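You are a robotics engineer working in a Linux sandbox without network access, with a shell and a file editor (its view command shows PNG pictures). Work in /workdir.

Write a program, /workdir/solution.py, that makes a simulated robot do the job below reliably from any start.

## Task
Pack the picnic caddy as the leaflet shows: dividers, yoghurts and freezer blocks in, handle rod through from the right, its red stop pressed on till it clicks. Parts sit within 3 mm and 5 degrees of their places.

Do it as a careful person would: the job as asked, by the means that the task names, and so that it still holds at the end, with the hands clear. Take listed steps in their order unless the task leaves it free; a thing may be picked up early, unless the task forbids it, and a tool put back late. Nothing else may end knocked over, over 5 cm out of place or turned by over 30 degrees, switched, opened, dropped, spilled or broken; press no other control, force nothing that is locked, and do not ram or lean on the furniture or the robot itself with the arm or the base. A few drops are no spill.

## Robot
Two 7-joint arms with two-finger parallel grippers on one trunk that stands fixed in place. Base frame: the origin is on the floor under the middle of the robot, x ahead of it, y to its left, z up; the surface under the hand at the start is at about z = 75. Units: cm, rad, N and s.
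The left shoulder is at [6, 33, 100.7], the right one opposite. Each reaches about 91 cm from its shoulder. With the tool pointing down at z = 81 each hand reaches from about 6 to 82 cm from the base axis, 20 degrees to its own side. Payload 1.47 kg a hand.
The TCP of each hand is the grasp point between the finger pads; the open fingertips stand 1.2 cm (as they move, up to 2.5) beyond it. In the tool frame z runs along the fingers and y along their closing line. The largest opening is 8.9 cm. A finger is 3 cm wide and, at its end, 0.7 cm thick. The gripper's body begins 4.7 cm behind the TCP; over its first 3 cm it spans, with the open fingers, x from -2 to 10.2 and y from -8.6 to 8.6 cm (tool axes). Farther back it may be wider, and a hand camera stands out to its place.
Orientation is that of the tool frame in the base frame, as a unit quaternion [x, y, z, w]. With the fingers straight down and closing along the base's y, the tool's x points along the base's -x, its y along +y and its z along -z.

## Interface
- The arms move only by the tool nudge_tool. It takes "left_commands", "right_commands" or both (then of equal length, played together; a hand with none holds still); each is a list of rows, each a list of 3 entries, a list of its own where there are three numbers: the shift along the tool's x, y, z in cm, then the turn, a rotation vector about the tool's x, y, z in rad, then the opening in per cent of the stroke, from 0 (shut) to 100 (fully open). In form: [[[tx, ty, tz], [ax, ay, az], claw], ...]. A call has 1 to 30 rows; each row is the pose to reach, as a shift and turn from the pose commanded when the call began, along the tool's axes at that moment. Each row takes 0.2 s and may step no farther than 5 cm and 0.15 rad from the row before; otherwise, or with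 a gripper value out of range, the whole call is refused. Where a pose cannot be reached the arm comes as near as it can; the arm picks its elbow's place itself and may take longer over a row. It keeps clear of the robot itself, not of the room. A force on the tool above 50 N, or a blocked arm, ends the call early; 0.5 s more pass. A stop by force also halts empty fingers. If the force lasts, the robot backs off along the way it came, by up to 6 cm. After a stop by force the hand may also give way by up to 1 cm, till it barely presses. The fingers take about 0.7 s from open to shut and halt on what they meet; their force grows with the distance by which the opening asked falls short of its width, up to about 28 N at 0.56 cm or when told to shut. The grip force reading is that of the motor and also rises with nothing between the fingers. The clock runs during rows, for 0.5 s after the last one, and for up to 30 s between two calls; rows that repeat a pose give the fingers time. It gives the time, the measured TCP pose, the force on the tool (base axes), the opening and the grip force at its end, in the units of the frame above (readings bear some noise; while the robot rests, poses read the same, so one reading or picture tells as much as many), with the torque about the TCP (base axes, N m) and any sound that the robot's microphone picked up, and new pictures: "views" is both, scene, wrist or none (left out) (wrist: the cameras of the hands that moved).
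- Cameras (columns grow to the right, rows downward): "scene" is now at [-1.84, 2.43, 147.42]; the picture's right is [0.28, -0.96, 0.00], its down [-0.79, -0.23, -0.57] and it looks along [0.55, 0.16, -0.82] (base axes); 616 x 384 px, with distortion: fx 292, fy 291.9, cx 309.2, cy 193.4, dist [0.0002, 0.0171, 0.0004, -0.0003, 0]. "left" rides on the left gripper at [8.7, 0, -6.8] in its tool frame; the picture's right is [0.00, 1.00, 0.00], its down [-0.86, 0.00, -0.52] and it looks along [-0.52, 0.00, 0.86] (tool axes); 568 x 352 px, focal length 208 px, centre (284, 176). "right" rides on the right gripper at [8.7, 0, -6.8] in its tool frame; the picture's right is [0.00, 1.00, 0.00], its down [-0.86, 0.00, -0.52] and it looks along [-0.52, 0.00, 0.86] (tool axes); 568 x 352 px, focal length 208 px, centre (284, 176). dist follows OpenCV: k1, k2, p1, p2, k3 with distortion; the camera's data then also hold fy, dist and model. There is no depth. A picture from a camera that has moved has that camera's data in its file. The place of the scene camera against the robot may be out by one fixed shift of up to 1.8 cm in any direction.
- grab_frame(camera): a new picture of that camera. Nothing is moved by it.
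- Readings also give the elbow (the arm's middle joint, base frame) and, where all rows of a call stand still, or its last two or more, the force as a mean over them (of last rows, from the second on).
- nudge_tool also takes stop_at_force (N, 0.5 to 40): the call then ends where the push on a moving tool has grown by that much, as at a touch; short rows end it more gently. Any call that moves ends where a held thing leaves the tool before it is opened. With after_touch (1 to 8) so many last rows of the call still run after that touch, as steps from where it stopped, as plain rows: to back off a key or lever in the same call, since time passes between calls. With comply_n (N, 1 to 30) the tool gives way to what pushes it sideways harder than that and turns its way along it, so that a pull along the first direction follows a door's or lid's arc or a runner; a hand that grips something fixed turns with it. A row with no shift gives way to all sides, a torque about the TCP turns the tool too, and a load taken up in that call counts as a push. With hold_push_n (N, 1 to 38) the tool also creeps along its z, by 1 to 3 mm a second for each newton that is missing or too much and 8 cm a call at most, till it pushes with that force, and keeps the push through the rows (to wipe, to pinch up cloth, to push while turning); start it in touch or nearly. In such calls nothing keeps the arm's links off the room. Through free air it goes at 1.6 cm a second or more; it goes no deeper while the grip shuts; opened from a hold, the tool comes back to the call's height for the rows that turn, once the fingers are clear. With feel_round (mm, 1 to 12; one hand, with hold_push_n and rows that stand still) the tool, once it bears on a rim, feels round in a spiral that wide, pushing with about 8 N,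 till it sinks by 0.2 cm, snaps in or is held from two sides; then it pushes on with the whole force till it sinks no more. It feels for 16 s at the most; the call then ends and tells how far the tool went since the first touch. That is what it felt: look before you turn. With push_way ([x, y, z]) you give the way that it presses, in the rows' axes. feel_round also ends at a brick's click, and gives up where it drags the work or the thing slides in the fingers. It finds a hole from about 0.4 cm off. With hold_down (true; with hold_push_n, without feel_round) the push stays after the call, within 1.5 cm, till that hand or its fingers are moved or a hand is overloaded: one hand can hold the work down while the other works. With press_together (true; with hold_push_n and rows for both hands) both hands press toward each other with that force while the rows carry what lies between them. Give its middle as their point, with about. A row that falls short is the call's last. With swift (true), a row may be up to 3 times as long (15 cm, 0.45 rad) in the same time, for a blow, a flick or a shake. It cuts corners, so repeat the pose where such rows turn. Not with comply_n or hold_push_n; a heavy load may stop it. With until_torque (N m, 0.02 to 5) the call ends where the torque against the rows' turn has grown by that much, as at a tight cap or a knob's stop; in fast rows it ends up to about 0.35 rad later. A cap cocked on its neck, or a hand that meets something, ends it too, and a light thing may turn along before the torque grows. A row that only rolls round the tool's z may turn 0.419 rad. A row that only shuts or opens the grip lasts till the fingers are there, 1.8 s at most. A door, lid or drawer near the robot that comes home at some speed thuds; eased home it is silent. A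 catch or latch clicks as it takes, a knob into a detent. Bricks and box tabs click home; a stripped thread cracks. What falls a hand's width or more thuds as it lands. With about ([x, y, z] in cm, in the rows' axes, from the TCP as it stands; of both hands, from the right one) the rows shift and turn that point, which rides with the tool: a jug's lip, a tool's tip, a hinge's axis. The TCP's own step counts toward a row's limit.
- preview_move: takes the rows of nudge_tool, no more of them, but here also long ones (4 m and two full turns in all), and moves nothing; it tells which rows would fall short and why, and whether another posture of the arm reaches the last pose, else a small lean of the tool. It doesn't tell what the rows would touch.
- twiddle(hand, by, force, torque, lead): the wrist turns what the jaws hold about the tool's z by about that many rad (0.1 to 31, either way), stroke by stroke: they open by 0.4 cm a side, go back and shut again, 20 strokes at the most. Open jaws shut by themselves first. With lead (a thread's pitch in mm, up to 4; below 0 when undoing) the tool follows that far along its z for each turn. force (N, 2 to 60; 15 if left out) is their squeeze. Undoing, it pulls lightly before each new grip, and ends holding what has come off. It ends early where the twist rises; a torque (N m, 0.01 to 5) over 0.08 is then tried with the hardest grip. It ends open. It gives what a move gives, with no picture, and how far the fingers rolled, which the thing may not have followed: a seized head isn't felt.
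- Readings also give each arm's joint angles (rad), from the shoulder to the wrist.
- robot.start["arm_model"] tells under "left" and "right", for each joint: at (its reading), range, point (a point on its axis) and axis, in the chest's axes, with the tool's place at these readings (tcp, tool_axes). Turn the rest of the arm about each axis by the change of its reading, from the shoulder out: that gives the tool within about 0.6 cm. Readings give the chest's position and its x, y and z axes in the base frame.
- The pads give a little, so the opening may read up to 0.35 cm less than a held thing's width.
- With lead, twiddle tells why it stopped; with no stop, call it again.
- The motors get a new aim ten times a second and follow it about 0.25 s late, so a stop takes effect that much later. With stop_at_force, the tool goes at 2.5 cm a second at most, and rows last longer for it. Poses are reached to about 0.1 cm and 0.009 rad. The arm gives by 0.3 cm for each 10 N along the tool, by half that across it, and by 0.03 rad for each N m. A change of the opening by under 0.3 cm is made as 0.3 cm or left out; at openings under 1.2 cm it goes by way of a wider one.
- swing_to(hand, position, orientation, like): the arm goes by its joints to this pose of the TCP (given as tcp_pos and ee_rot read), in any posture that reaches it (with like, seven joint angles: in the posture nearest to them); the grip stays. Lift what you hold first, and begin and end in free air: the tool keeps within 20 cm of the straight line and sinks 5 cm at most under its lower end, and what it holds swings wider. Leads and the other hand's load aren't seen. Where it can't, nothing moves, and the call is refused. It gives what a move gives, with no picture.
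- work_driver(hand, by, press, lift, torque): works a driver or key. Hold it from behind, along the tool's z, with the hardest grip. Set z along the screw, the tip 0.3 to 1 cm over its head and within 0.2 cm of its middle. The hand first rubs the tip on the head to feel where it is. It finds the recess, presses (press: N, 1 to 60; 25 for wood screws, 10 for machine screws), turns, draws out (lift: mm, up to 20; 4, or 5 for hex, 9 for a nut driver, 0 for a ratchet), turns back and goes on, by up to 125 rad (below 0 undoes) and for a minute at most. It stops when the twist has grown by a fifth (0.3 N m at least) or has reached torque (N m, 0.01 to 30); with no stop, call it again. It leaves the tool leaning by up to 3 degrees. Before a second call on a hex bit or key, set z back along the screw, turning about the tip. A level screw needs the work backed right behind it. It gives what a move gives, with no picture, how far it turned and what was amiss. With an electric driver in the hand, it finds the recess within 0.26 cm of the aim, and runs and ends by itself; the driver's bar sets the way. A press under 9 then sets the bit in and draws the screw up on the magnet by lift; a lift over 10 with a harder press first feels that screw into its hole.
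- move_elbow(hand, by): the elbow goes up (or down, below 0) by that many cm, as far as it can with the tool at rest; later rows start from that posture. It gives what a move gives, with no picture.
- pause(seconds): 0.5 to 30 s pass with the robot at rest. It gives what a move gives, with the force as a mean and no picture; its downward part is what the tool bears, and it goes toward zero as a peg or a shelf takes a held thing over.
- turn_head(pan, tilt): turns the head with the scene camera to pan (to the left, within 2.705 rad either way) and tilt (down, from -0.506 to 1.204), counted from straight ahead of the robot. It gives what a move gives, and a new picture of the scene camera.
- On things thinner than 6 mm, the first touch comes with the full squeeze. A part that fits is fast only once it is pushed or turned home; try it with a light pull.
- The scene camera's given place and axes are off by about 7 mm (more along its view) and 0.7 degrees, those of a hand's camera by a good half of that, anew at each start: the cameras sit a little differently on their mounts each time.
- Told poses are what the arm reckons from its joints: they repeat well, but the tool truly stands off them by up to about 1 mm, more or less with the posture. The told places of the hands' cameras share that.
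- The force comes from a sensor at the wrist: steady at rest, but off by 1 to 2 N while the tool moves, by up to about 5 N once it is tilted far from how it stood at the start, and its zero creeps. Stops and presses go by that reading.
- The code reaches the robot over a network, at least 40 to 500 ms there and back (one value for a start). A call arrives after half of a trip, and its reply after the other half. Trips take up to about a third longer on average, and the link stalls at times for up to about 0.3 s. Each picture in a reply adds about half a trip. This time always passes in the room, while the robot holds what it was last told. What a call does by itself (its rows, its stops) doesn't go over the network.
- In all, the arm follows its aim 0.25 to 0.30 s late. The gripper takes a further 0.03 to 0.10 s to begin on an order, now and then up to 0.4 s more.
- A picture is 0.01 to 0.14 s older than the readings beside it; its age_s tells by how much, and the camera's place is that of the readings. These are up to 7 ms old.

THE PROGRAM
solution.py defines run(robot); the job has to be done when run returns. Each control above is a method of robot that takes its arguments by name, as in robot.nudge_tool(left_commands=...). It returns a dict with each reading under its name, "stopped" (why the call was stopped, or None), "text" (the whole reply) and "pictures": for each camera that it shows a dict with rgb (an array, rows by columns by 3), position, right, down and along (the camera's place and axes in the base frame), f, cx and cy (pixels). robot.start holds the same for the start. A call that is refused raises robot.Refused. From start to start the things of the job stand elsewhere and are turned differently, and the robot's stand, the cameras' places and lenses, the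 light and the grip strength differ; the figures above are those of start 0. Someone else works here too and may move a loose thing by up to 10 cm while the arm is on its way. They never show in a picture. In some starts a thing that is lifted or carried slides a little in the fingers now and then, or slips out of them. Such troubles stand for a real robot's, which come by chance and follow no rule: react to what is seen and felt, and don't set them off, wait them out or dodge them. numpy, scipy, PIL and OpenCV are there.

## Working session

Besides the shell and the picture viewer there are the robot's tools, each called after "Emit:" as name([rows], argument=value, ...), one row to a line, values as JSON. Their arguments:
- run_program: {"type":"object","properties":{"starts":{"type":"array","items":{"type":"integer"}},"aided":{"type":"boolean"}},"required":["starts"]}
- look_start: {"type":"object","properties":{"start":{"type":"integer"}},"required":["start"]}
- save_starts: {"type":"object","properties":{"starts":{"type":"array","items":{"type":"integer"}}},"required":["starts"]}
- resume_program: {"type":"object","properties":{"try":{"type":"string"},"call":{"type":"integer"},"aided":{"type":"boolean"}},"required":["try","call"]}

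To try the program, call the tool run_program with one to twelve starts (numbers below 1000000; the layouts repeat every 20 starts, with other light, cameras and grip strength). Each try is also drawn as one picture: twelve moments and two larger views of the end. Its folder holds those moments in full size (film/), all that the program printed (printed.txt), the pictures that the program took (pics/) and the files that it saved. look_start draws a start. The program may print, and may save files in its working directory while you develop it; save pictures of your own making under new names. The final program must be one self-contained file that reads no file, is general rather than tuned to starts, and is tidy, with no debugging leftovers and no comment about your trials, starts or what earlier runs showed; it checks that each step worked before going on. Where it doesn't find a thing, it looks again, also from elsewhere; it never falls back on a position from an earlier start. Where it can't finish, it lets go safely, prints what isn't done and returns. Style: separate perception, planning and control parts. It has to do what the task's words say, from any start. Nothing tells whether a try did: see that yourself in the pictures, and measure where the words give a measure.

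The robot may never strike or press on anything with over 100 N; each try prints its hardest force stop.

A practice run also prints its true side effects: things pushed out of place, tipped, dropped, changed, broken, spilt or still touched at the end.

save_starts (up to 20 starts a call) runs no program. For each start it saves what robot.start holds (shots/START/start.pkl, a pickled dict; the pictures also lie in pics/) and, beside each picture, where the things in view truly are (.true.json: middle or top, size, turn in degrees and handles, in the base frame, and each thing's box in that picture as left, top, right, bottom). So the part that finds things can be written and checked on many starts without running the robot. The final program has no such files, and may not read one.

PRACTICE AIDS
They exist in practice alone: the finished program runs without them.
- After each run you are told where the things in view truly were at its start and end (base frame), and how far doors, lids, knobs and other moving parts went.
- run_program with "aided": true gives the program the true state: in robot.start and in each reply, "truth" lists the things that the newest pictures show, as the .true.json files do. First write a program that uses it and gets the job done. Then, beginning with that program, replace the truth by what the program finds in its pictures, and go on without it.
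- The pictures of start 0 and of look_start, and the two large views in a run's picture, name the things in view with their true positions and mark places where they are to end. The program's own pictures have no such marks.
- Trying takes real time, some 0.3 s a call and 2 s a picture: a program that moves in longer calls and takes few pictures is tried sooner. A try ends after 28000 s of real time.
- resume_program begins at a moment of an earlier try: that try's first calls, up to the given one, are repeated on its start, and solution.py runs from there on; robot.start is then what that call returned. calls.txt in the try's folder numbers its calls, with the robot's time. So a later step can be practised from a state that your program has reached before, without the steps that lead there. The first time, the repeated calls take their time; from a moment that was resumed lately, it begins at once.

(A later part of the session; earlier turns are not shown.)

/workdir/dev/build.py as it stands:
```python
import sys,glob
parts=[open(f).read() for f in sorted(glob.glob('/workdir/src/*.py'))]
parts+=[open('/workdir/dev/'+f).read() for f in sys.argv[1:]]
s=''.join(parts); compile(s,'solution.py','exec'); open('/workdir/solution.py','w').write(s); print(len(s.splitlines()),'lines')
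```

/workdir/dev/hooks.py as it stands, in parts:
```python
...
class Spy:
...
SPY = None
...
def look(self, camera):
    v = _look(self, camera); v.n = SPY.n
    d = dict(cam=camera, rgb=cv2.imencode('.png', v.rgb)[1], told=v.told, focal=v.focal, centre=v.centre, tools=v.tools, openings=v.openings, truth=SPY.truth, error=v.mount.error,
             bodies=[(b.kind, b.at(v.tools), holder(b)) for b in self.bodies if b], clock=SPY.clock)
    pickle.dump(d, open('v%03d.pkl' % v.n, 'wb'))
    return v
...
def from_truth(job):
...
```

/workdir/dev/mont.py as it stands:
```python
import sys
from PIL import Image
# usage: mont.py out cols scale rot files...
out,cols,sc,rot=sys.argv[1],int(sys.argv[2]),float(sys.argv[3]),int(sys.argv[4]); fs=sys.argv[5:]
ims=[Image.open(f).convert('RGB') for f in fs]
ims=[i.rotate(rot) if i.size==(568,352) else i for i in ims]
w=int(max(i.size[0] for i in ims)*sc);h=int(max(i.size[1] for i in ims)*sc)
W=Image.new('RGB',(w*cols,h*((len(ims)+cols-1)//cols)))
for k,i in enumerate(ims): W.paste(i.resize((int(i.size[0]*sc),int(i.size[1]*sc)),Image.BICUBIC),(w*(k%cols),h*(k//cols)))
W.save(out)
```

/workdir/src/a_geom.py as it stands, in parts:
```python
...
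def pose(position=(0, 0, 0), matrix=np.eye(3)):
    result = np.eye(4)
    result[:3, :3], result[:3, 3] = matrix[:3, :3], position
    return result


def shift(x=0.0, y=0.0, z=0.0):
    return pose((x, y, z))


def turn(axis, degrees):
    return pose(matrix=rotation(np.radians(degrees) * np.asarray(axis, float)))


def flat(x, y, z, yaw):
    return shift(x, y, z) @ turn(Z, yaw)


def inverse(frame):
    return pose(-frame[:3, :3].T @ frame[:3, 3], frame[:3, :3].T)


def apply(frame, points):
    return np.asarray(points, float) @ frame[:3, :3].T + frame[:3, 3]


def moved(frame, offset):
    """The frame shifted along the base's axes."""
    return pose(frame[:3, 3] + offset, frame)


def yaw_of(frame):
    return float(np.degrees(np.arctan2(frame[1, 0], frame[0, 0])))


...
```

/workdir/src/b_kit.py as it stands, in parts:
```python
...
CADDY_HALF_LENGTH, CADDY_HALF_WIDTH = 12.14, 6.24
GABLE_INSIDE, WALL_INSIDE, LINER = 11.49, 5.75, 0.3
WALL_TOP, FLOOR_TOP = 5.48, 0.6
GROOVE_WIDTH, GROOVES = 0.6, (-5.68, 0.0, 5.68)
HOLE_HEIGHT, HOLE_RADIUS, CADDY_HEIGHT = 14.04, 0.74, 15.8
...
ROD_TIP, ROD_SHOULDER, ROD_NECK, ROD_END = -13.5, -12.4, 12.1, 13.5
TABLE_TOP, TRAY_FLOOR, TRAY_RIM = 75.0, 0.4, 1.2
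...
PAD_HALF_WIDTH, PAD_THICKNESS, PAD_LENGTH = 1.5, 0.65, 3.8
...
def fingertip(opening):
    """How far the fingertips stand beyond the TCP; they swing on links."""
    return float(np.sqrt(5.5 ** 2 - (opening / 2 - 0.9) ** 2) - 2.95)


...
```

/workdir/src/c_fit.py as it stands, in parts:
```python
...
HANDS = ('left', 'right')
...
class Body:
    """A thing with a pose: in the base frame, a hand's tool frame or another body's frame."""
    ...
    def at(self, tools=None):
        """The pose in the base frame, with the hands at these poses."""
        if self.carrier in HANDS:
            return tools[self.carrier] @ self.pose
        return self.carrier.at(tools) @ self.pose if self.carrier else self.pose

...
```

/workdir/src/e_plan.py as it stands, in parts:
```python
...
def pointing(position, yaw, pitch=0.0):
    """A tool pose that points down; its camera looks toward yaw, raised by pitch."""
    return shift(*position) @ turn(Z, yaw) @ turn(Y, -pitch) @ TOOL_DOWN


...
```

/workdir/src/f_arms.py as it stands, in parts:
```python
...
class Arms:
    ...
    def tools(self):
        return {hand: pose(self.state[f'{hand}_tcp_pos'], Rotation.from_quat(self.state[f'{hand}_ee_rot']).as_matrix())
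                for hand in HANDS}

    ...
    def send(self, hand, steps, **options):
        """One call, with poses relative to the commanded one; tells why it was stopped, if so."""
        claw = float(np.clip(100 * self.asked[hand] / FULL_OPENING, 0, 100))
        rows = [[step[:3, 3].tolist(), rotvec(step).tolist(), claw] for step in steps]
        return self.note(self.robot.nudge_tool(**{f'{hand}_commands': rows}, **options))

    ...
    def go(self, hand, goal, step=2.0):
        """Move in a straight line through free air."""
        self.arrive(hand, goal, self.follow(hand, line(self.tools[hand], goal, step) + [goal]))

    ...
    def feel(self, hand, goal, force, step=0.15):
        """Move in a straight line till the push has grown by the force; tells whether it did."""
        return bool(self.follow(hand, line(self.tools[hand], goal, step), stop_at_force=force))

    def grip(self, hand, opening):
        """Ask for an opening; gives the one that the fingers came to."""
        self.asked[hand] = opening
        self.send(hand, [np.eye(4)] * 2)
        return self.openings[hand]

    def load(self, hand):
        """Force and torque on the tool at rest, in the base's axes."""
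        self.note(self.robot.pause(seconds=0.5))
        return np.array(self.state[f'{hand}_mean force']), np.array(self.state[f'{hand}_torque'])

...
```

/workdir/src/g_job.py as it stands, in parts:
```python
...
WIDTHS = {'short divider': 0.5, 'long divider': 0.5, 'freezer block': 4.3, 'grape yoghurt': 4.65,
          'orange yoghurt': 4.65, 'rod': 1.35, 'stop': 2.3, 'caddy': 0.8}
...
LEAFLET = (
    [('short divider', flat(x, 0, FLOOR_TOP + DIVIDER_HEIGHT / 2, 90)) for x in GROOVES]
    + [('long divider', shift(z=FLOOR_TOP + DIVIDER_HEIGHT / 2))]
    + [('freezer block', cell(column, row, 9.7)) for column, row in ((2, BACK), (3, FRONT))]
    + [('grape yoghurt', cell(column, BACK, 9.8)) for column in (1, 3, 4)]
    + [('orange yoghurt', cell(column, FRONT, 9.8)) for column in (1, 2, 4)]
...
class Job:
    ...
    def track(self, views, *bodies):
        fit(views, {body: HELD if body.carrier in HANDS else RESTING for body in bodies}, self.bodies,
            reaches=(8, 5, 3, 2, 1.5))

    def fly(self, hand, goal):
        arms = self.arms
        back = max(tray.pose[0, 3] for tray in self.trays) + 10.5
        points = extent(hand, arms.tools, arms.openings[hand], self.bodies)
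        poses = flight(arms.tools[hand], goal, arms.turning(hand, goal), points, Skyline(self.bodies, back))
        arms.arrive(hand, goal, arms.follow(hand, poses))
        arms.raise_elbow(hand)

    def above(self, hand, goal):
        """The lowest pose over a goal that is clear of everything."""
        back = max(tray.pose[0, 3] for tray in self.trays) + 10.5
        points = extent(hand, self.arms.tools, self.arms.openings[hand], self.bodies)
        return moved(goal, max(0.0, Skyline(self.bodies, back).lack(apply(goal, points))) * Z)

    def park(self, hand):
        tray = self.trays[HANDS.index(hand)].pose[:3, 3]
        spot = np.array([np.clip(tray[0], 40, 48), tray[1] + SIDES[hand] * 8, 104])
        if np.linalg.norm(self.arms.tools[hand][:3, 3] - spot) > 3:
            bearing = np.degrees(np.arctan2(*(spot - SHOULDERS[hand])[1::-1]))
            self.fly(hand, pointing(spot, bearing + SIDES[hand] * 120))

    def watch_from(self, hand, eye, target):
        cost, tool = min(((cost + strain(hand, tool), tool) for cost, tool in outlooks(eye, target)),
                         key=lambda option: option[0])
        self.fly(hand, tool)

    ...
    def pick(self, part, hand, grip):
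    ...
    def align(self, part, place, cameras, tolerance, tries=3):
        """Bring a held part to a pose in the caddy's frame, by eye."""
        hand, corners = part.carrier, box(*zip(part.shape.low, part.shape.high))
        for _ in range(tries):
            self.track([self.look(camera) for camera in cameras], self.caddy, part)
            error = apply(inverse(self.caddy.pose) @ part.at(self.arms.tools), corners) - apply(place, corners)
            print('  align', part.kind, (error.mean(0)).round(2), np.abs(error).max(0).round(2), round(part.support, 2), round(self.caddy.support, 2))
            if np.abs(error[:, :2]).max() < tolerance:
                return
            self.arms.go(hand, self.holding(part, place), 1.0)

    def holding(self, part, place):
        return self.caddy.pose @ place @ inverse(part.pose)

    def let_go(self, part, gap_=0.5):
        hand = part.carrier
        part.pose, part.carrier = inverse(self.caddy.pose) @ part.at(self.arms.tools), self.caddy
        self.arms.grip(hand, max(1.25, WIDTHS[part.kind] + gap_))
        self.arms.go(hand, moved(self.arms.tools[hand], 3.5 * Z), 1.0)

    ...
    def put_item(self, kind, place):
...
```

Emit:
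run_program(starts=[14], aided=true)

```text
start 14: the program ran to its end; ended at 210 s after 133 calls; force stops 0; side effects: none; picture: runs/007_start14/film.png
truly, at the start (base frame, cm): wooden picnic caddy middle [39.8, 7.1, 82.8], turned -90.0 degrees; short divider middle [35.8, 44.9, 77.8], turned -87.0 degrees; short divider middle [36.4, 30.1, 77.8], turned -87.0 degrees; short divider middle [30.8, 44.7, 77.8], turned -87.0 degrees; long divider middle [40.9, 37.7, 77.8], turned -87.0 degrees; handle rod middle [25.7, 37.1, 77.0], turned -72.0 degrees; sealed grape yoghurt middle [38.2, -12.7, 80.3], turned -92.0 degrees; sealed grape yoghurt middle [38.0, -20.3, 80.3], turned -92.0 degrees; sealed grape yoghurt middle [37.7, -27.9, 80.3], turned -92.0 degrees; blue freezer block middle [37.5, -35.5, 80.2], turned -92.0 degrees; sealed orange yoghurt middle [29.0, -12.4, 80.3], turned -92.0 degrees; sealed orange yoghurt middle [28.8, -20.0, 80.3], turned -92.0 degrees; sealed orange yoghurt middle [28.5, -27.6, 80.3], turned -92.0 degrees; blue freezer block middle [28.3, -35.2, 80.2], turned -92.0 degrees; red end stop middle [31.1, 29.9, 76.3], turned -87.0 degrees; caddy leaflet middle [65.5, 5.5, 88.3], turned -90.0 degrees
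truly, at the end (base frame, cm): wooden picnic caddy middle [39.8, 7.2, 82.8], turned -90.0 degrees; short divider middle [39.8, 12.9, 78.1], turned 180.0 degrees; short divider middle [39.8, 7.2, 78.1], turned 180.0 degrees; short divider middle [39.8, 1.4, 78.1], turned 180.0 degrees; long divider middle [39.8, 7.1, 78.1], turned -90.0 degrees; handle rod middle [25.7, 37.0, 77.0], turned -169.0 degrees; sealed grape yoghurt middle [38.2, -12.7, 80.3], turned -92.0 degrees; sealed grape yoghurt middle [38.0, -20.3, 80.3], turned -92.0 degrees; sealed grape yoghurt middle [37.7, -27.9, 80.3], turned -92.0 degrees; sealed orange yoghurt middle [29.0, -12.4, 80.3], turned -92.0 degrees; sealed orange yoghurt middle [28.8, -20.0, 80.3], turned -92.0 degrees; sealed orange yoghurt middle [28.5, -27.6, 80.3], turned -92.0 degrees; blue freezer block middle [28.3, -35.2, 80.2], turned -92.0 degrees; red end stop middle [31.0, 29.9, 76.3], turned -87.0 degrees; caddy leaflet middle [65.5, 5.5, 88.3], turned -90.0 degrees; right caddy tray middle [33.2, -23.9, 75.6], turned -92.0 degrees
9
grape yoghurt [ 38.218 -12.751  80.295] -92.2 0.9
grape yoghurt [ 37.985 -20.328  80.3  ] -92.0 0.95
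grape yoghurt [ 37.741 -27.929  80.288] -92.0 0.94
freezer block [ 37.5   -35.485  80.185] -91.6 0.95
orange yoghurt [ 29.092 -12.506  80.319] -92.0 0.92
orange yoghurt [ 28.816 -20.066  80.311] -92.5 0.89
orange yoghurt [ 28.613 -27.654  80.315] -91.3 0.9
freezer block [ 28.339 -35.203  80.194] -91.9 0.93
stop [30.996 29.931 76.291] -86.4 0.91
22 39.5
choose short divider left 0.0 0.3 [35.7 45.3 77.8] -87 -180
  align short divider [ 0.   -0.04  1.57] [0.03 0.05 1.57] 0.96 0.98
  align short divider [ 0.03 -0.03 -0.05] [0.07 0.03 0.05] 0.99 0.98
 free (array([ 0.08,  0.17, -0.25]), array([-0.03,  0.01,  0.  ]))
 down True 0.08 (array([-0.14,  0.53,  0.42]), array([-0.07,  0.01,  0.  ]))
  at [-0.16 -0.    0.17] [ 0.03  0.46 -0.15]
44 82.5
choose short divider left 0.0 1.5 [36.4 30.2 77.8] -87 -180
  align short divider [0.59 0.21 1.44] [0.6  0.23 1.49] 0.98 0.98
  align short divider [-0.01 -0.2  -0.02] [0.03 0.2  0.03] 0.99 0.99
  align short divider [-0.03  0.   -0.03] [0.06 0.01 0.05] 0.99 0.99
 free (array([ 0.03,  0.27, -0.09]), array([-0.04, -0.02,  0.01]))
 down True 0.11 (array([0.  , 0.51, 0.84]), array([-0.05,  0.07,  0.  ]))
  at [-0.17  0.01  0.17] [ 0.01  0.51 -0.18]
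69 119.2
choose short divider left 0.19 0.31 [30.7 44.8 77.8] -87 -180
  align short divider [-0.07  0.11  1.67] [0.12 0.12 1.68] 0.99 0.98
  align short divider [-0.03  0.08  0.02] [0.07 0.08 0.02] 0.99 0.99
  align short divider [ 0.08 -0.    0.03] [0.12 0.01 0.04] 0.99 0.99
  align short divider [-0.06  0.04  0.01] [0.11 0.05 0.03] 0.99 0.99
  align short divider [ 0.01 -0.06 -0.01] [0.03 0.07 0.03] 0.99 0.99
 free (array([-0.17,  0.22, -0.05]), array([-0.02, -0.02,  0.  ]))
 down True 0.1 (array([-0.18,  0.56,  0.49]), array([-0.06, -0.03,  0.01]))
  at [-0.22  0.08  0.2 ] [-0.19  0.9  -0.01]
101 163.6
choose long divider left 0.0 1.09 [40.9 37.8 77.8] 93 90
False
  align long divider [ 0.03  0.01 -0.02] [0.04 0.04 0.07] 0.91 1.0
False (array([-0.16,  0.13, -0.15]), array([-0.02, -0.03,  0.  ]))
  align long divider [-0.01  0.09 -0.06] [0.02 0.22 0.11] 0.9 1.0
  align long divider [-0.04 -0.    0.01] [0.05 0.07 0.05] 0.94 1.0
  align long divider [0.   0.   0.04] [0.01 0.06 0.08] 0.91 1.0
 free (array([-0.11,  0.26, -0.25]), array([-0.02, -0.02,  0.01]))
 down True 0.13 (array([-0.01,  0.27,  0.22]), array([-0.05,  0.  ,  0.01]))
  at [-0.    0.02  0.08] [ 0.27 -0.09 -0.24]
```

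```bash
cd /workdir/runs/007_start14; head -c 1800 printed.txt; ls | tr '\n' ' '; python ../../dev/mont.py ../../m0.png 2 0.75 0 $(ls o*.jpg | sed -n '11,12p;41,42p')
```

```text
{'stopped': None, 'text': 'left hand would fall short: row 2 (row 2: the arm is stretched; short by 34.2 cm and 0.0 rad; no clear posture reaches the last pose from here)', 'left hand would fall short': 'row 2 (row 2: the arm is stretched; short by 34.2 cm and 0.0 rad; no clear posture reaches the last pose from here)', 'truth': [{'name': 'wooden picnic caddy', 'centre': [39.8, 7.1, 82.8], 'size': [24.3, 12.5, 15.7], 'yaw': -90.0, 'tilt': 0, 'foot_top_z': [75.0, 90.7]}, {'name': 'short divider', 'centre': [35.8, 44.9, 77.8], 'size': [11.4, 0.5, 4.8], 'yaw': -87.0, 'tilt': 0, 'foot_top_z': [75.4, 80.2]}, {'name': 'short divider', 'centre': [36.4, 30.1, 77.8], 'size': [11.4, 0.5, 4.8], 'yaw': -87.0, 'tilt': 0, 'foot_top_z': [75.4, 80.2]}, {'name': 'short divider', 'centre': [30.8, 44.7, 77.8], 'size': [11.4, 0.5, 4.8], 'yaw': -87.0, 'tilt': 0, 'foot_top_z': [75.4, 80.2]}, {'name': 'long divider', 'centre': [40.9, 37.7, 77.8], 'size': [22.8, 0.5, 4.8], 'yaw': -87.0, 'tilt': 0, 'foot_top_z': [75.4, 80.2]}, {'name': 'handle rod', 'centre': [25.7, 37.1, 77.0], 'size': [2.3, 2.3, 27.0], 'yaw': -72.0, 'tilt': 90, 'foot_top_z': [75.9, 78.1]}, {'name': 'sealed grape yoghurt', 'centre': [38.2, -12.7, 80.3], 'size': [4.6, 4.6, 9.8], 'yaw': -92.0, 'tilt': 0, 'foot_top_z': [75.4, 85.2]}, {'name': 'sealed grape yoghurt', 'centre': [38.0, -20.3, 80.3], 'size': [4.6, 4.6, 9.8], 'yaw': -92.0, 'tilt': 0, 'foot_top_z': [75.4, 85.2]}, {'name': 'sealed grape yoghurt', 'centre': [37.7, -27.9, 80.3], 'size': [4.6, 4.6, 9.8], 'yaw': -92.0, 'tilt': 0, 'foot_top_z': [75.4, 85.2]}, {'name': 'blue freezer block', 'centre':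 [37.5, -35.5, 80.2], 'size': [4.4, 4.4, 9.7], 'yaw': -92.0, 'tilt': 0, 'foot_top_z': [75.4, 85.1]}, {'name': 'sealed orange yoghurt', 'centre': [29.0, -12.4, 80.3], 'size': [4.6,calls.txt film film.png o006.jpg o008.jpg o010.jpg o012.jpg o016.jpg o018.jpg o020.jpg o022.jpg o025.jpg o032.jpg o033.jpg o035.jpg o036.jpg o041.jpg o042.jpg o047.jpg o054.jpg o055.jpg o057.jpg o058.jpg o060.jpg o061.jpg o066.jpg o067.jpg o072.jpg o080.jpg o081.jpg o083.jpg o084.jpg o086.jpg o087.jpg o089.jpg o090.jpg o092.jpg o093.jpg o098.jpg o099.jpg o104.jpg o111.jpg o112.jpg o114.jpg o115.jpg o118.jpg o119.jpg o121.jpg o122.jpg o124.jpg o125.jpg o130.jpg o131.jpg pics printed.txt solution.py v006.pkl v008.pkl v010.pkl v012.pkl v016.pkl v018.pkl v020.pkl v022.pkl v025.pkl v032.pkl v033.pkl v035.pkl v036.pkl v041.pkl v042.pkl v047.pkl v054.pkl v055.pkl v057.pkl v058.pkl v060.pkl v061.pkl v066.pkl v067.pkl v072.pkl v080.pkl v081.pkl v083.pkl v084.pkl v086.pkl v087.pkl v089.pkl v090.pkl v092.pkl v093.pkl v098.pkl v099.pkl v104.pkl v111.pkl v112.pkl v114.pkl v115.pkl v118.pkl v119.pkl v121.pkl v122.pkl v124.pkl v125.pkl v130.pkl v131.pkl 
```

View /workdir/m0.png

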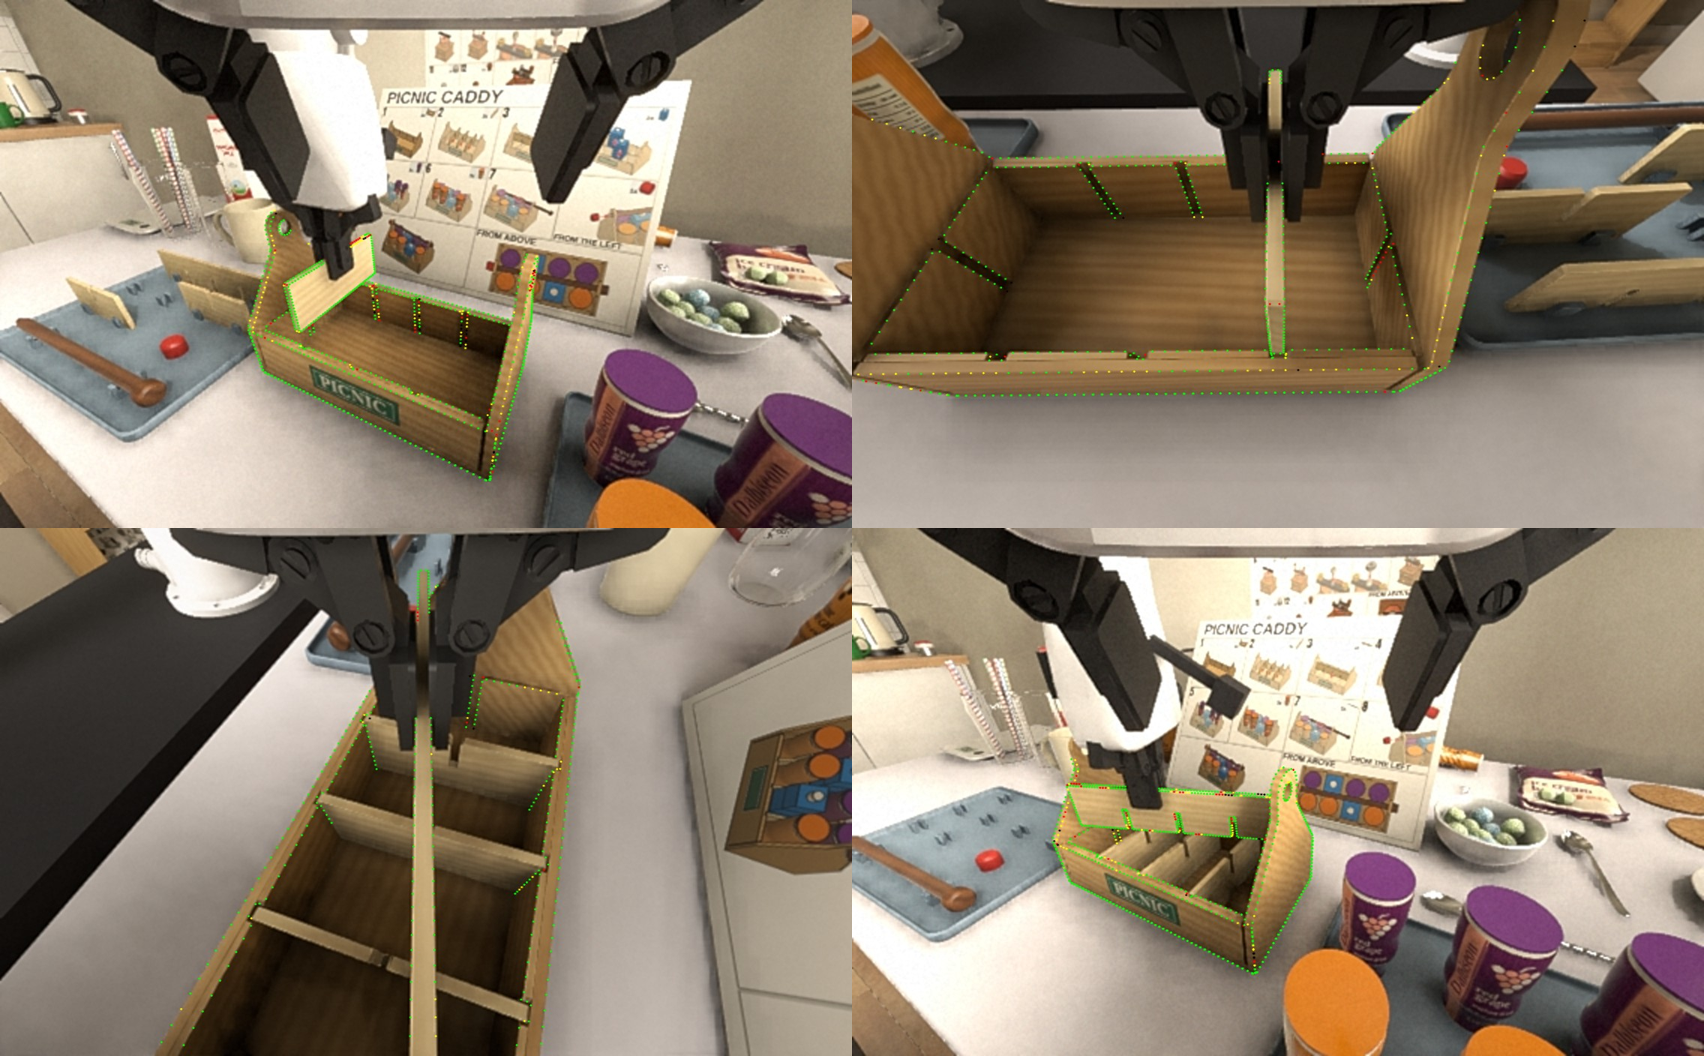

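```bash
cd /workdir; sed -i 's/WALL_TOP, FLOOR_TOP = 5.48, 0.6/WALL_TOP, FLOOR_TOP = 5.48, 0.7/' src/b_kit.py
cat >> src/g_job.py <<'E'

    def part(self, kind):
        return next(part for part in self.parts if part.kind == kind)

    def regrip(self, part, hand, grip):
        """Take over a part that the other hand holds."""
        arms, giver = self.arms, part.carrier
        arms.grip(hand, WIDTHS[part.kind] + 1.9)
        self.fly(hand, moved(part.at(arms.tools) @ grip, 3.0 * Z))
        self.track([self.look(hand), self.look(giver)], part)
        arms.go(hand, moved(part.at(arms.tools) @ grip, 2.3 * Z))
        print(' regrip', arms.feel(hand, part.at(arms.tools) @ grip, 6, 0.4), arms.grip(hand, 0), arms.load(hand))
        part.pose, part.carrier = inverse(arms.tools[hand]) @ part.at(arms.tools), hand
        arms.grip(giver, WIDTHS[part.kind] + 1.9)
        arms.go(giver, moved(arms.tools[giver], 4 * Z))

    def put_rod(self):
        arms, rod = self.arms, self.part('rod')
        self.park('right')
        self.pick(rod, 'left', rod_grip(-4.5, 0))
        middle = [self.caddy.pose[0, 3] - 4, 5, TABLE_TOP + 20]
        self.fly('left', self.above('left', flat(*middle, -90) @ turn(Y, 90) @ inverse(rod.pose)))
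        self.regrip(rod, 'right', rod_grip(ROD_NECK - 1.8, 180))
        self.watch_from('left', apply(self.caddy.pose, (14, -18, 27)), apply(self.caddy.pose, (15, 0, 13)))
        self.fly('right', self.holding(rod, rod_place(CADDY_HALF_LENGTH + 3)))
        self.align(rod, rod_place(CADDY_HALF_LENGTH + 0.6), HANDS, 0.1, 4)
        print(' hole 1', arms.feel('right', self.holding(rod, rod_place(CADDY_HALF_LENGTH - 3)), 4, 0.17), arms.load('right'))
        self.align(rod, rod_place(CADDY_HALF_LENGTH - 3), HANDS, 0.15, 1)
        self.fly('left', pointing(apply(self.caddy.pose, (-8, -3, 23)), yaw_of(self.caddy.pose)))
        print(' on', arms.feel('right', self.holding(rod, rod_place(-9)), 9, 0.5), arms.load('right'))
        self.regrip(rod, 'left', rod_grip(ROD_TIP + 4.5, 0))
        self.watch_from('right', apply(self.caddy.pose, (12, -21, 24)), apply(self.caddy.pose, (-5, 0, 12)))
        self.align(rod, rod_place(-GABLE_INSIDE + 0.6), HANDS, 0.12, 3)
        print(' hole 2', arms.feel('left', self.holding(rod, rod_place(-13.9)), 5, 0.17), arms.load('left'))
        self.let_go(rod, 1.5)
        self.track([self.look(camera) for camera in HANDS], self.caddy, rod)
        print(rod.pose, rod.support)

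    def put_stop(self):
        arms, stop = self.arms, self.part('stop')
        stop.pose = flat(*stop.pose[:3, 3], 100)
        self.pick(stop, 'left', STOP_GRIP)
        self.fly('left', self.holding(stop, stop_place(4)))
        self.align(stop, stop_place(2.5), HANDS, 0.1, 2)
        arms.grip('right', 0)
        behind = self.caddy.pose @ pointing((ROD_END + 0.04 + PAD_HALF_WIDTH, 0, HOLE_HEIGHT + 1.0), 180)
        self.fly('right', behind @ shift(1.2))
        print(' back', arms.feel('right', behind @ shift(-0.3), 2.5, 0.1), (inverse(behind) @ arms.tools['right'])[:3, 3], arms.load('right'))
        self.align(stop, stop_place(1.5), ['left'], 0.06, 3)
        start = arms.tools['left']
        for i in range(14):
            arms.send('left', [pose(start[:3, :3].T @ self.caddy.pose[:3, 0] * 0.1 * k) for k in (1, 2, 3)])
            f = arms.load('left')[0] @ self.caddy.pose[:3, :3]
            print(' press', (inverse(self.caddy.pose) @ stop.at(arms.tools))[:3, 3].round(2), f.round(1), arms.state['right_mean force'], arms.clicked)
            if arms.clicked or f[0] < -37:
                break
        self.look('left')
        print(arms.state['text'])


def rod_grip(along, yaw):
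    return turn(Y, -90) @ pointing((along, 0, fingertip(1.35) - 1.2), yaw)


def rod_place(tip):
    return shift(tip - ROD_TIP, 0, HOLE_HEIGHT) @ turn(Y, 90)


def stop_place(short):
    return shift(ROD_SHOULDER + 0.04 - 0.9 - short, 0, HOLE_HEIGHT - 0.065) @ turn(Y, -90)


STOP_GRIP = pointing((0.74, 0, 2.4), 0, -45)
E
python - <<'E'
p='/workdir/src/g_job.py'; s=open(p).read()
s=s.replace("if np.abs(error[:, :2]).max() < tolerance:","if np.abs(error[:, 1:] if part.kind in ('rod', 'stop') else error[:, :2]).max() < tolerance and np.abs(error).max() < 0.3:")
open(p,'w').write(s)
E
cat > dev/r1.py <<'E'

def run(robot):
    global SPY
    robot = SPY = Spy(robot)
    job = Job(robot)
    SPY.start['truth'] = None
    from_truth(job)
    m = pickle.load(open('/workdir/dev/m14.pkl', 'rb'))
    for h in HANDS: job.mounts[h].error = m[h]
    job.trays = [Body('tray', flat(32.9, 37.4, 75, -87)), Body('tray', flat(33.2, -23.9, 75, -92))]
    for p in job.parts:
        if 'divider' in p.kind: p.pose, p.carrier = inverse(job.caddy.pose) @ p.pose, job.caddy
    job.part('rod').pose = flat(25.7, 37.1, 77, -87) @ turn(Y, 90)
    if len(job.parts) < 14: job.parts.append(Body('freezer block', flat(37.5, -35.5, 80.25, -92)))
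    print([p.kind for p in job.parts])
    for kind, place in LEAFLET[4:]:
        print(SPY.n, SPY.clock)
        job.put_item(kind, place)
    print(SPY.n, SPY.clock)
    job.put_rod()
    print(SPY.n, SPY.clock)
    job.put_stop()
E
python dev/build.py hooks.py r1.py
```

```text
1081 lines
```

Emit:
resume_program(try="007_start14", call=133, aided=true)

```text
start 14: the program crashed; ended at 535 s after 194 calls; force stops 1, the hardest at 60 N; side effects: pc rod is still touched; picture: runs/008_start14/film.png
truly, at the start (base frame, cm): wooden picnic caddy middle [39.8, 7.1, 82.8], turned -90.0 degrees; short divider middle [35.8, 44.9, 77.8], turned -87.0 degrees; short divider middle [36.4, 30.1, 77.8], turned -87.0 degrees; short divider middle [30.8, 44.7, 77.8], turned -87.0 degrees; long divider middle [40.9, 37.7, 77.8], turned -87.0 degrees; handle rod middle [25.7, 37.1, 77.0], turned -72.0 degrees; sealed grape yoghurt middle [38.2, -12.7, 80.3], turned -92.0 degrees; sealed grape yoghurt middle [38.0, -20.3, 80.3], turned -92.0 degrees; sealed grape yoghurt middle [37.7, -27.9, 80.3], turned -92.0 degrees; blue freezer block middle [37.5, -35.5, 80.2], turned -92.0 degrees; sealed orange yoghurt middle [29.0, -12.4, 80.3], turned -92.0 degrees; sealed orange yoghurt middle [28.8, -20.0, 80.3], turned -92.0 degrees; sealed orange yoghurt middle [28.5, -27.6, 80.3], turned -92.0 degrees; blue freezer block middle [28.3, -35.2, 80.2], turned -92.0 degrees; red end stop middle [31.1, 29.9, 76.3], turned -87.0 degrees; caddy leaflet middle [65.5, 5.5, 88.3], turned -90.0 degrees
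truly, at the end (base frame, cm): wooden picnic caddy middle [39.9, 7.2, 82.8], turned -91.0 degrees; short divider middle [39.9, 12.9, 78.1], turned 179.0 degrees; short divider middle [39.9, 7.3, 78.1], turned 179.0 degrees; short divider middle [39.8, 1.5, 78.1], turned 179.0 degrees; long divider middle [39.9, 7.2, 78.1], turned -90.0 degrees; handle rod middle [35.8, 4.2, 95.1], turned -112.0 degrees; sealed grape yoghurt middle [42.8, 15.3, 80.6], turned -91.0 degrees; sealed grape yoghurt middle [42.7, 4.5, 80.6], turned -91.0 degrees; sealed grape yoghurt middle [42.6, -1.4, 80.6], turned -91.0 degrees; blue freezer block middle [42.7, 10.0, 80.5], turned -89.0 degrees; sealed orange yoghurt middle [37.3, 15.7, 80.6], turned -89.0 degrees; sealed orange yoghurt middle [37.1, 10.0, 80.6], turned -88.0 degrees; sealed orange yoghurt middle [36.7, -0.9, 80.6], turned -90.0 degrees; blue freezer block middle [37.1, 4.4, 80.5], turned -88.0 degrees; red end stop middle [31.0, 29.9, 76.3], turned -87.0 degrees; right caddy tray middle [33.2, -23.9, 75.6], turned -92.0 degrees
t 0.0 0.05 [ 28.8 -20.   80.3] 88 90
 held 4.64 17.1 (array([-0.43,  0.65, -1.33]), array([-0.11, -0.07,  0.01]))
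  align orange yoghurt [0.22 0.07 0.14] [0.41 0.2  0.21] 0.89 0.69
False
  align orange yoghurt [ 0.04 -0.02  0.07] [0.11 0.06 0.09] 0.88 0.53
  align orange yoghurt [-0.25 -0.02  0.07] [0.28 0.04 0.09] 0.91 0.39
 down True [0.01 0.   0.3 ] (array([-0.06,  0.43,  0.23]), array([-0.09, -0.06,  0.01]))
  at [ 0.34 -0.16  0.31] [ 0.16 -0.3   0.17] 0.9811320754716981
154 463.5
choose orange yoghurt left 0.18 -0.16 [ 28.5 -27.6  80.3] 133 136
 held 4.64 16.5 (array([-0.1 ,  0.51, -1.21]), array([-0.08, -0.02,  0.01]))
  align orange yoghurt [0.12 0.62 0.13] [0.23 0.77 0.2 ] 0.88 0.99
False
  align orange yoghurt [0.18 0.19 0.07] [0.36 0.35 0.23] 0.85 0.95
  align orange yoghurt [-0.04 -0.03 -0.02] [0.06 0.05 0.04] 0.88 0.95
 down True [-0.05 -0.05  0.47] (array([-0.17,  0.12, -0.47]), array([-0.11, -0.07,  0.  ]))
  at [0.06 0.09 0.52] [-0.06  0.39 -0.02] 0.7941176470588235
175 497.1
 regrip False 1.36 (array([0.56, 0.65, 0.12]), array([-0.08,  0.03, -0.11]))
   ! 194 nudge_tool {} stopped in row 20 (right hand): the force on the tool passed its limit at 60 N (the readings are from after the stop) (hand on the other arm); the commanded pose is now the measured one
Traceback (most recent call last):
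  File "solution.py", line 1079, in run
    job.put_rod()
    ~~~~~~~~~~~^^
  File "solution.py", line 947, in put_rod
    self.watch_from('left', apply(self.caddy.pose, (14, -18, 27)), apply(self.caddy.pose, (15, 0, 13)))
    ~~~~~~~~~~~~~~~^^^^^^^^^^^^^^^^^^^^^^^^^^^^^^^^^^^^^^^^^^^^^^^^^^^^^^^^^^^^^^^^^^^^^^^^^^^^^^^^^^^^
  File "solution.py", line 799, in watch_from
    self.fly(hand, tool)
    ~~~~~~~~^^^^^^^^^^^^
  File "solution.py", line 780, in fly
    arms.arrive(hand, goal, arms.follow(hand, poses))
    ~~~~~~~~~~~^^^^^^^^^^^^^^^^^^^^^^^^^^^^^^^^^^^^^^
  File "solution.py", line 692, in arrive
    raise Trouble(f'the {hand} hand fell short by {distance:.1f} cm ({stopped or "out of reach"})')
<run_path>.Trouble: the left hand fell short by 11.3 cm (stopped in row 20 (right hand): the force on the tool passed its limit at 60 N (the readings are from after the stop) (hand on the other arm); the commanded pose is now the measured one)
```

```bash
cd /workdir/runs/008_start14; cut -c1-200 printed.txt | head -90
```

```text
['short divider', 'short divider', 'short divider', 'long divider', 'rod', 'grape yoghurt', 'grape yoghurt', 'grape yoghurt', 'freezer block', 'orange yoghurt', 'orange yoghurt', 'orange yoghurt', 'fr
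3 0
choose freezer block right 0.0 0.93 [ 37.5 -35.5  80.2] 178 180
 held 4.41 27.5 (array([-0.21, -0.09, -1.35]), array([ 0.  , -0.02, -0.02]))
  align freezer block [-0.04 -0.1   0.03] [0.07 0.11 0.05] 0.93 0.97
False
  align freezer block [-0.04  0.06 -0.12] [0.05 0.17 0.17] 0.92 0.98
  align freezer block [-0.04  0.02  0.06] [0.05 0.05 0.07] 0.9 0.99
 down True [ 0.01  0.01 -0.04] (array([0.16, 0.39, 0.2 ]), array([ 0.04, -0.07, -0.02]))
  at [ 0.   -0.16 -0.02] [0.26 0.01 1.19] 0.8727272727272727
25 250.3
choose freezer block right 0.39 1.5 [ 28.3 -35.2  80.2] -92 -90
 held 4.41 28.2 (array([-0.19,  0.18, -1.52]), array([-0.04,  0.  , -0.02]))
  align freezer block [0.1  0.11 0.  ] [0.1  0.13 0.01] 0.83 0.96
False
  align freezer block [-0.24 -0.02  0.12] [0.49 0.04 0.24] 0.82 0.98
  align freezer block [ 0.01 -0.03 -0.03] [0.02 0.05 0.04] 0.82 1.0
 down True [0.03 0.04 0.11] (array([-0.05,  0.26,  0.47]), array([-0.05, -0.06, -0.01]))
  at [ 0.19 -0.01  0.1 ] [-0.09  0.26 -0.06] 0.8727272727272727
45 283.5
choose grape yoghurt left 0.0 0.67 [ 38.2 -12.7  80.3] 88 90
 held 4.49 3.6 (array([-0.1 ,  0.22, -1.3 ]), array([-0.03,  0.  ,  0.01]))
  align grape yoghurt [-0.03  0.31  0.08] [0.15 0.34 0.14] 0.9 1.0
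False
  align grape yoghurt [ 0.04 -0.02 -0.04] [0.11 0.05 0.09] 0.95 0.98
  align grape yoghurt [-0.05 -0.09  0.01] [0.28 0.11 0.12] 0.95 1.0
 down True [ 0.02 -0.06  0.15] (array([-0.14,  0.26, -0.06]), array([-0.03,  0.01,  0.02]))
  at [ 0.46 -0.01  0.14] [ 0.13  0.02 -0.49] 0.8518518518518519
68 324.2
choose grape yoghurt right 0.0 0.25 [ 38.  -20.3  80.3] -92 -90
 held 4.49 3.7 (array([-0.11,  0.09, -0.96]), array([-0.03,  0.  , -0.02]))
  align grape yoghurt [-0.12 -0.09  0.08] [0.18 0.12 0.1 ] 0.95 0.99
False
  align grape yoghurt [ 0.14 -0.05 -0.1 ] [0.21 0.07 0.13] 0.91 0.99
  align grape yoghurt [-0.03  0.05  0.1 ] [0.05 0.07 0.11] 0.97 1.0
 down True [0.04 0.04 0.  ] (array([-0.22,  0.1 ,  0.17]), array([-0.04, -0.02, -0.01]))
  at [-0.18 -0.04  0.03] [-0.19  0.32  0.04] 0.9056603773584906
89 357.6
choose grape yoghurt right 0.0 0.67 [ 37.7 -27.9  80.3] -92 -90
 held 4.49 2.3 (array([-0.06,  0.18, -1.02]), array([-0.06,  0.01, -0.01]))
  align grape yoghurt [ 0.04 -0.06  0.02] [0.09 0.1  0.07] 0.94 1.0
False
  align grape yoghurt [-0.16  0.02  0.06] [0.21 0.05 0.1 ] 0.95 0.99
  align grape yoghurt [-0.02 -0.04 -0.07] [0.03 0.05 0.08] 0.98 0.99
 down True [ 0.04 -0.02  0.01] (array([-0.22,  0.11,  0.48]), array([-0.06, -0.04, -0.02]))
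  at [ 0.01 -0.02  0.03] [ 0.02  0.1  -0.04] 0.7547169811320755
110 391.9
choose orange yoghurt left 0.0 -0.16 [ 29.  -12.4  80.3] 43 45
 held 4.64 16.7 (array([-0.33,  0.54, -1.3 ]), array([-0.11, -0.06,  0.01]))
  align orange yoghurt [0.07 0.22 0.2 ] [0.1  0.32 0.25] 0.91 0.81
False
  align orange yoghurt [ 0.17 -0.28  0.18] [0.25 0.34 0.23] 0.87 0.91
  align orange yoghurt [ 0.17 -0.12  0.05] [0.2  0.16 0.06] 0.78 0.88
 down True [ 0.02 -0.04  1.08] (array([-1.73, -3.19, -0.76]), array([-0.18, -0.01,  0.07]))
  at [ 0.38 -0.14  1.1 ] [ 0.4  -0.25  0.04] 0.8103448275862069
133 430.6
choose orange yoghurt left 0.0 0.05 [ 28.8 -20.   80.3] 88 90
 held 4.64 17.1 (array([-0.43,  0.65, -1.33]), array([-0.11, -0.07,  0.01]))
  align orange yoghurt [0.22 0.07 0.14] [0.41 0.2  0.21] 0.89 0.69
False
  align orange yoghurt [ 0.04 -0.02  0.07] [0.11 0.06 0.09] 0.88 0.53
  align orange yoghurt [-0.25 -0.02  0.07] [0.28 0.04 0.09] 0.91 0.39
 down True [0.01 0.   0.3 ] (array([-0.06,  0.43,  0.23]), array([-0.09, -0.06,  0.01]))
  at [ 0.34 -0.16  0.31] [ 0.16 -0.3   0.17] 0.9811320754716981
154 463.5
choose orange yoghurt left 0.18 -0.16 [ 28.5 -27.6  80.3] 133 136
 held 4.64 16.5 (array([-0.1 ,  0.51, -1.21]), array([-0.08, -0.02,  0.01]))
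  align orange yoghurt [0.12 0.62 0.13] [0.23 0.77 0.2 ] 0.88 0.99
False
  align orange yoghurt [0.18 0.19 0.07] [0.36 0.35 0.23] 0.85 0.95
  align orange yoghurt [-0.04 -0.03 -0.02] [0.06 0.05 0.04] 0.88 0.95
 down True [-0.05 -0.05  0.47] (array([-0.17,  0.12, -0.47]), array([-0.11, -0.07,  0.  ]))
  at [0.06 0.09 0.52] [-0.06  0.39 -0.02] 0.7941176470588235
175 497.1
 regrip False 1.36 (array([0.56, 0.65, 0.12]), array([-0.08,  0.03, -0.11]))
   ! 194 nudge_tool {} stopped in row 20 (right hand): the force on the tool passed its limit at 60 N (the readings are from after the stop) (hand on the other arm); the commanded pose is now the meas
Traceback (most recent call last):
  File "solution.py", line 1079, in run
    job.put_rod()
    ~~~~~~~~~~~^^
  File "solution.py", line 947, in put_rod
    self.watch_from('left', apply(self.caddy.pose, (14, -18, 27)), apply(self.caddy.pose, (15, 0, 13)))
    ~~~~~~~~~~~~~~~^^^^^^^^^^^^^^^^^^^^^^^^^^^^^^^^^^^^^^^^^^^^^^^^^^^^^^^^^^^^^^^^^^^^^^^^^^^^^^^^^^^^
  File "solution.py", line 799, in watch_from
    self.fly(hand, tool)
    ~~~~~~~~^^^^^^^^^^^^
```

View /workdir/runs/008_start14/film.png

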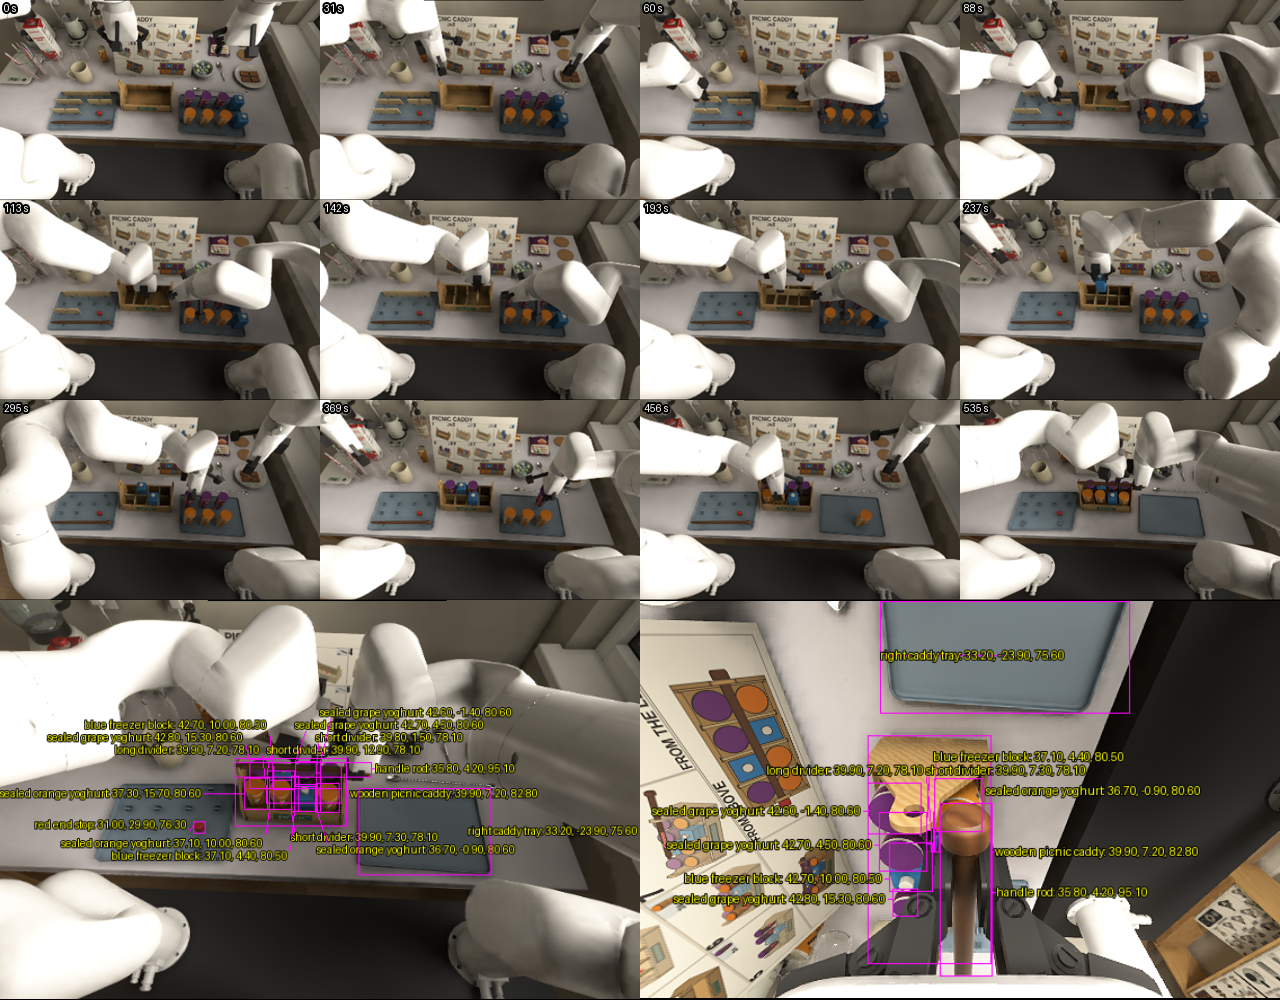

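```bash
cd /workdir/runs/008_start14; ls o*.jpg | tr '\n' ' '; python ../../dev/mont.py ../../m0.png 3 0.55 0 $(ls o*.jpg | awk '{n=substr($0,2,3)+0; if((n>=54&&n<=68)||(n>=140&&n<=175)) print}' | head -15)
```

```text
o008.jpg o015.jpg o018.jpg o020.jpg o025.jpg o028.jpg o035.jpg o038.jpg o040.jpg o045.jpg o049.jpg o056.jpg o060.jpg o062.jpg o068.jpg o072.jpg o079.jpg o082.jpg o084.jpg o089.jpg o092.jpg o099.jpg o103.jpg o105.jpg o110.jpg o114.jpg o121.jpg o125.jpg o127.jpg o133.jpg o136.jpg o143.jpg o146.jpg o148.jpg o154.jpg o157.jpg o164.jpg o168.jpg o170.jpg o175.jpg o178.jpg o186.jpg o187.jpg 
```

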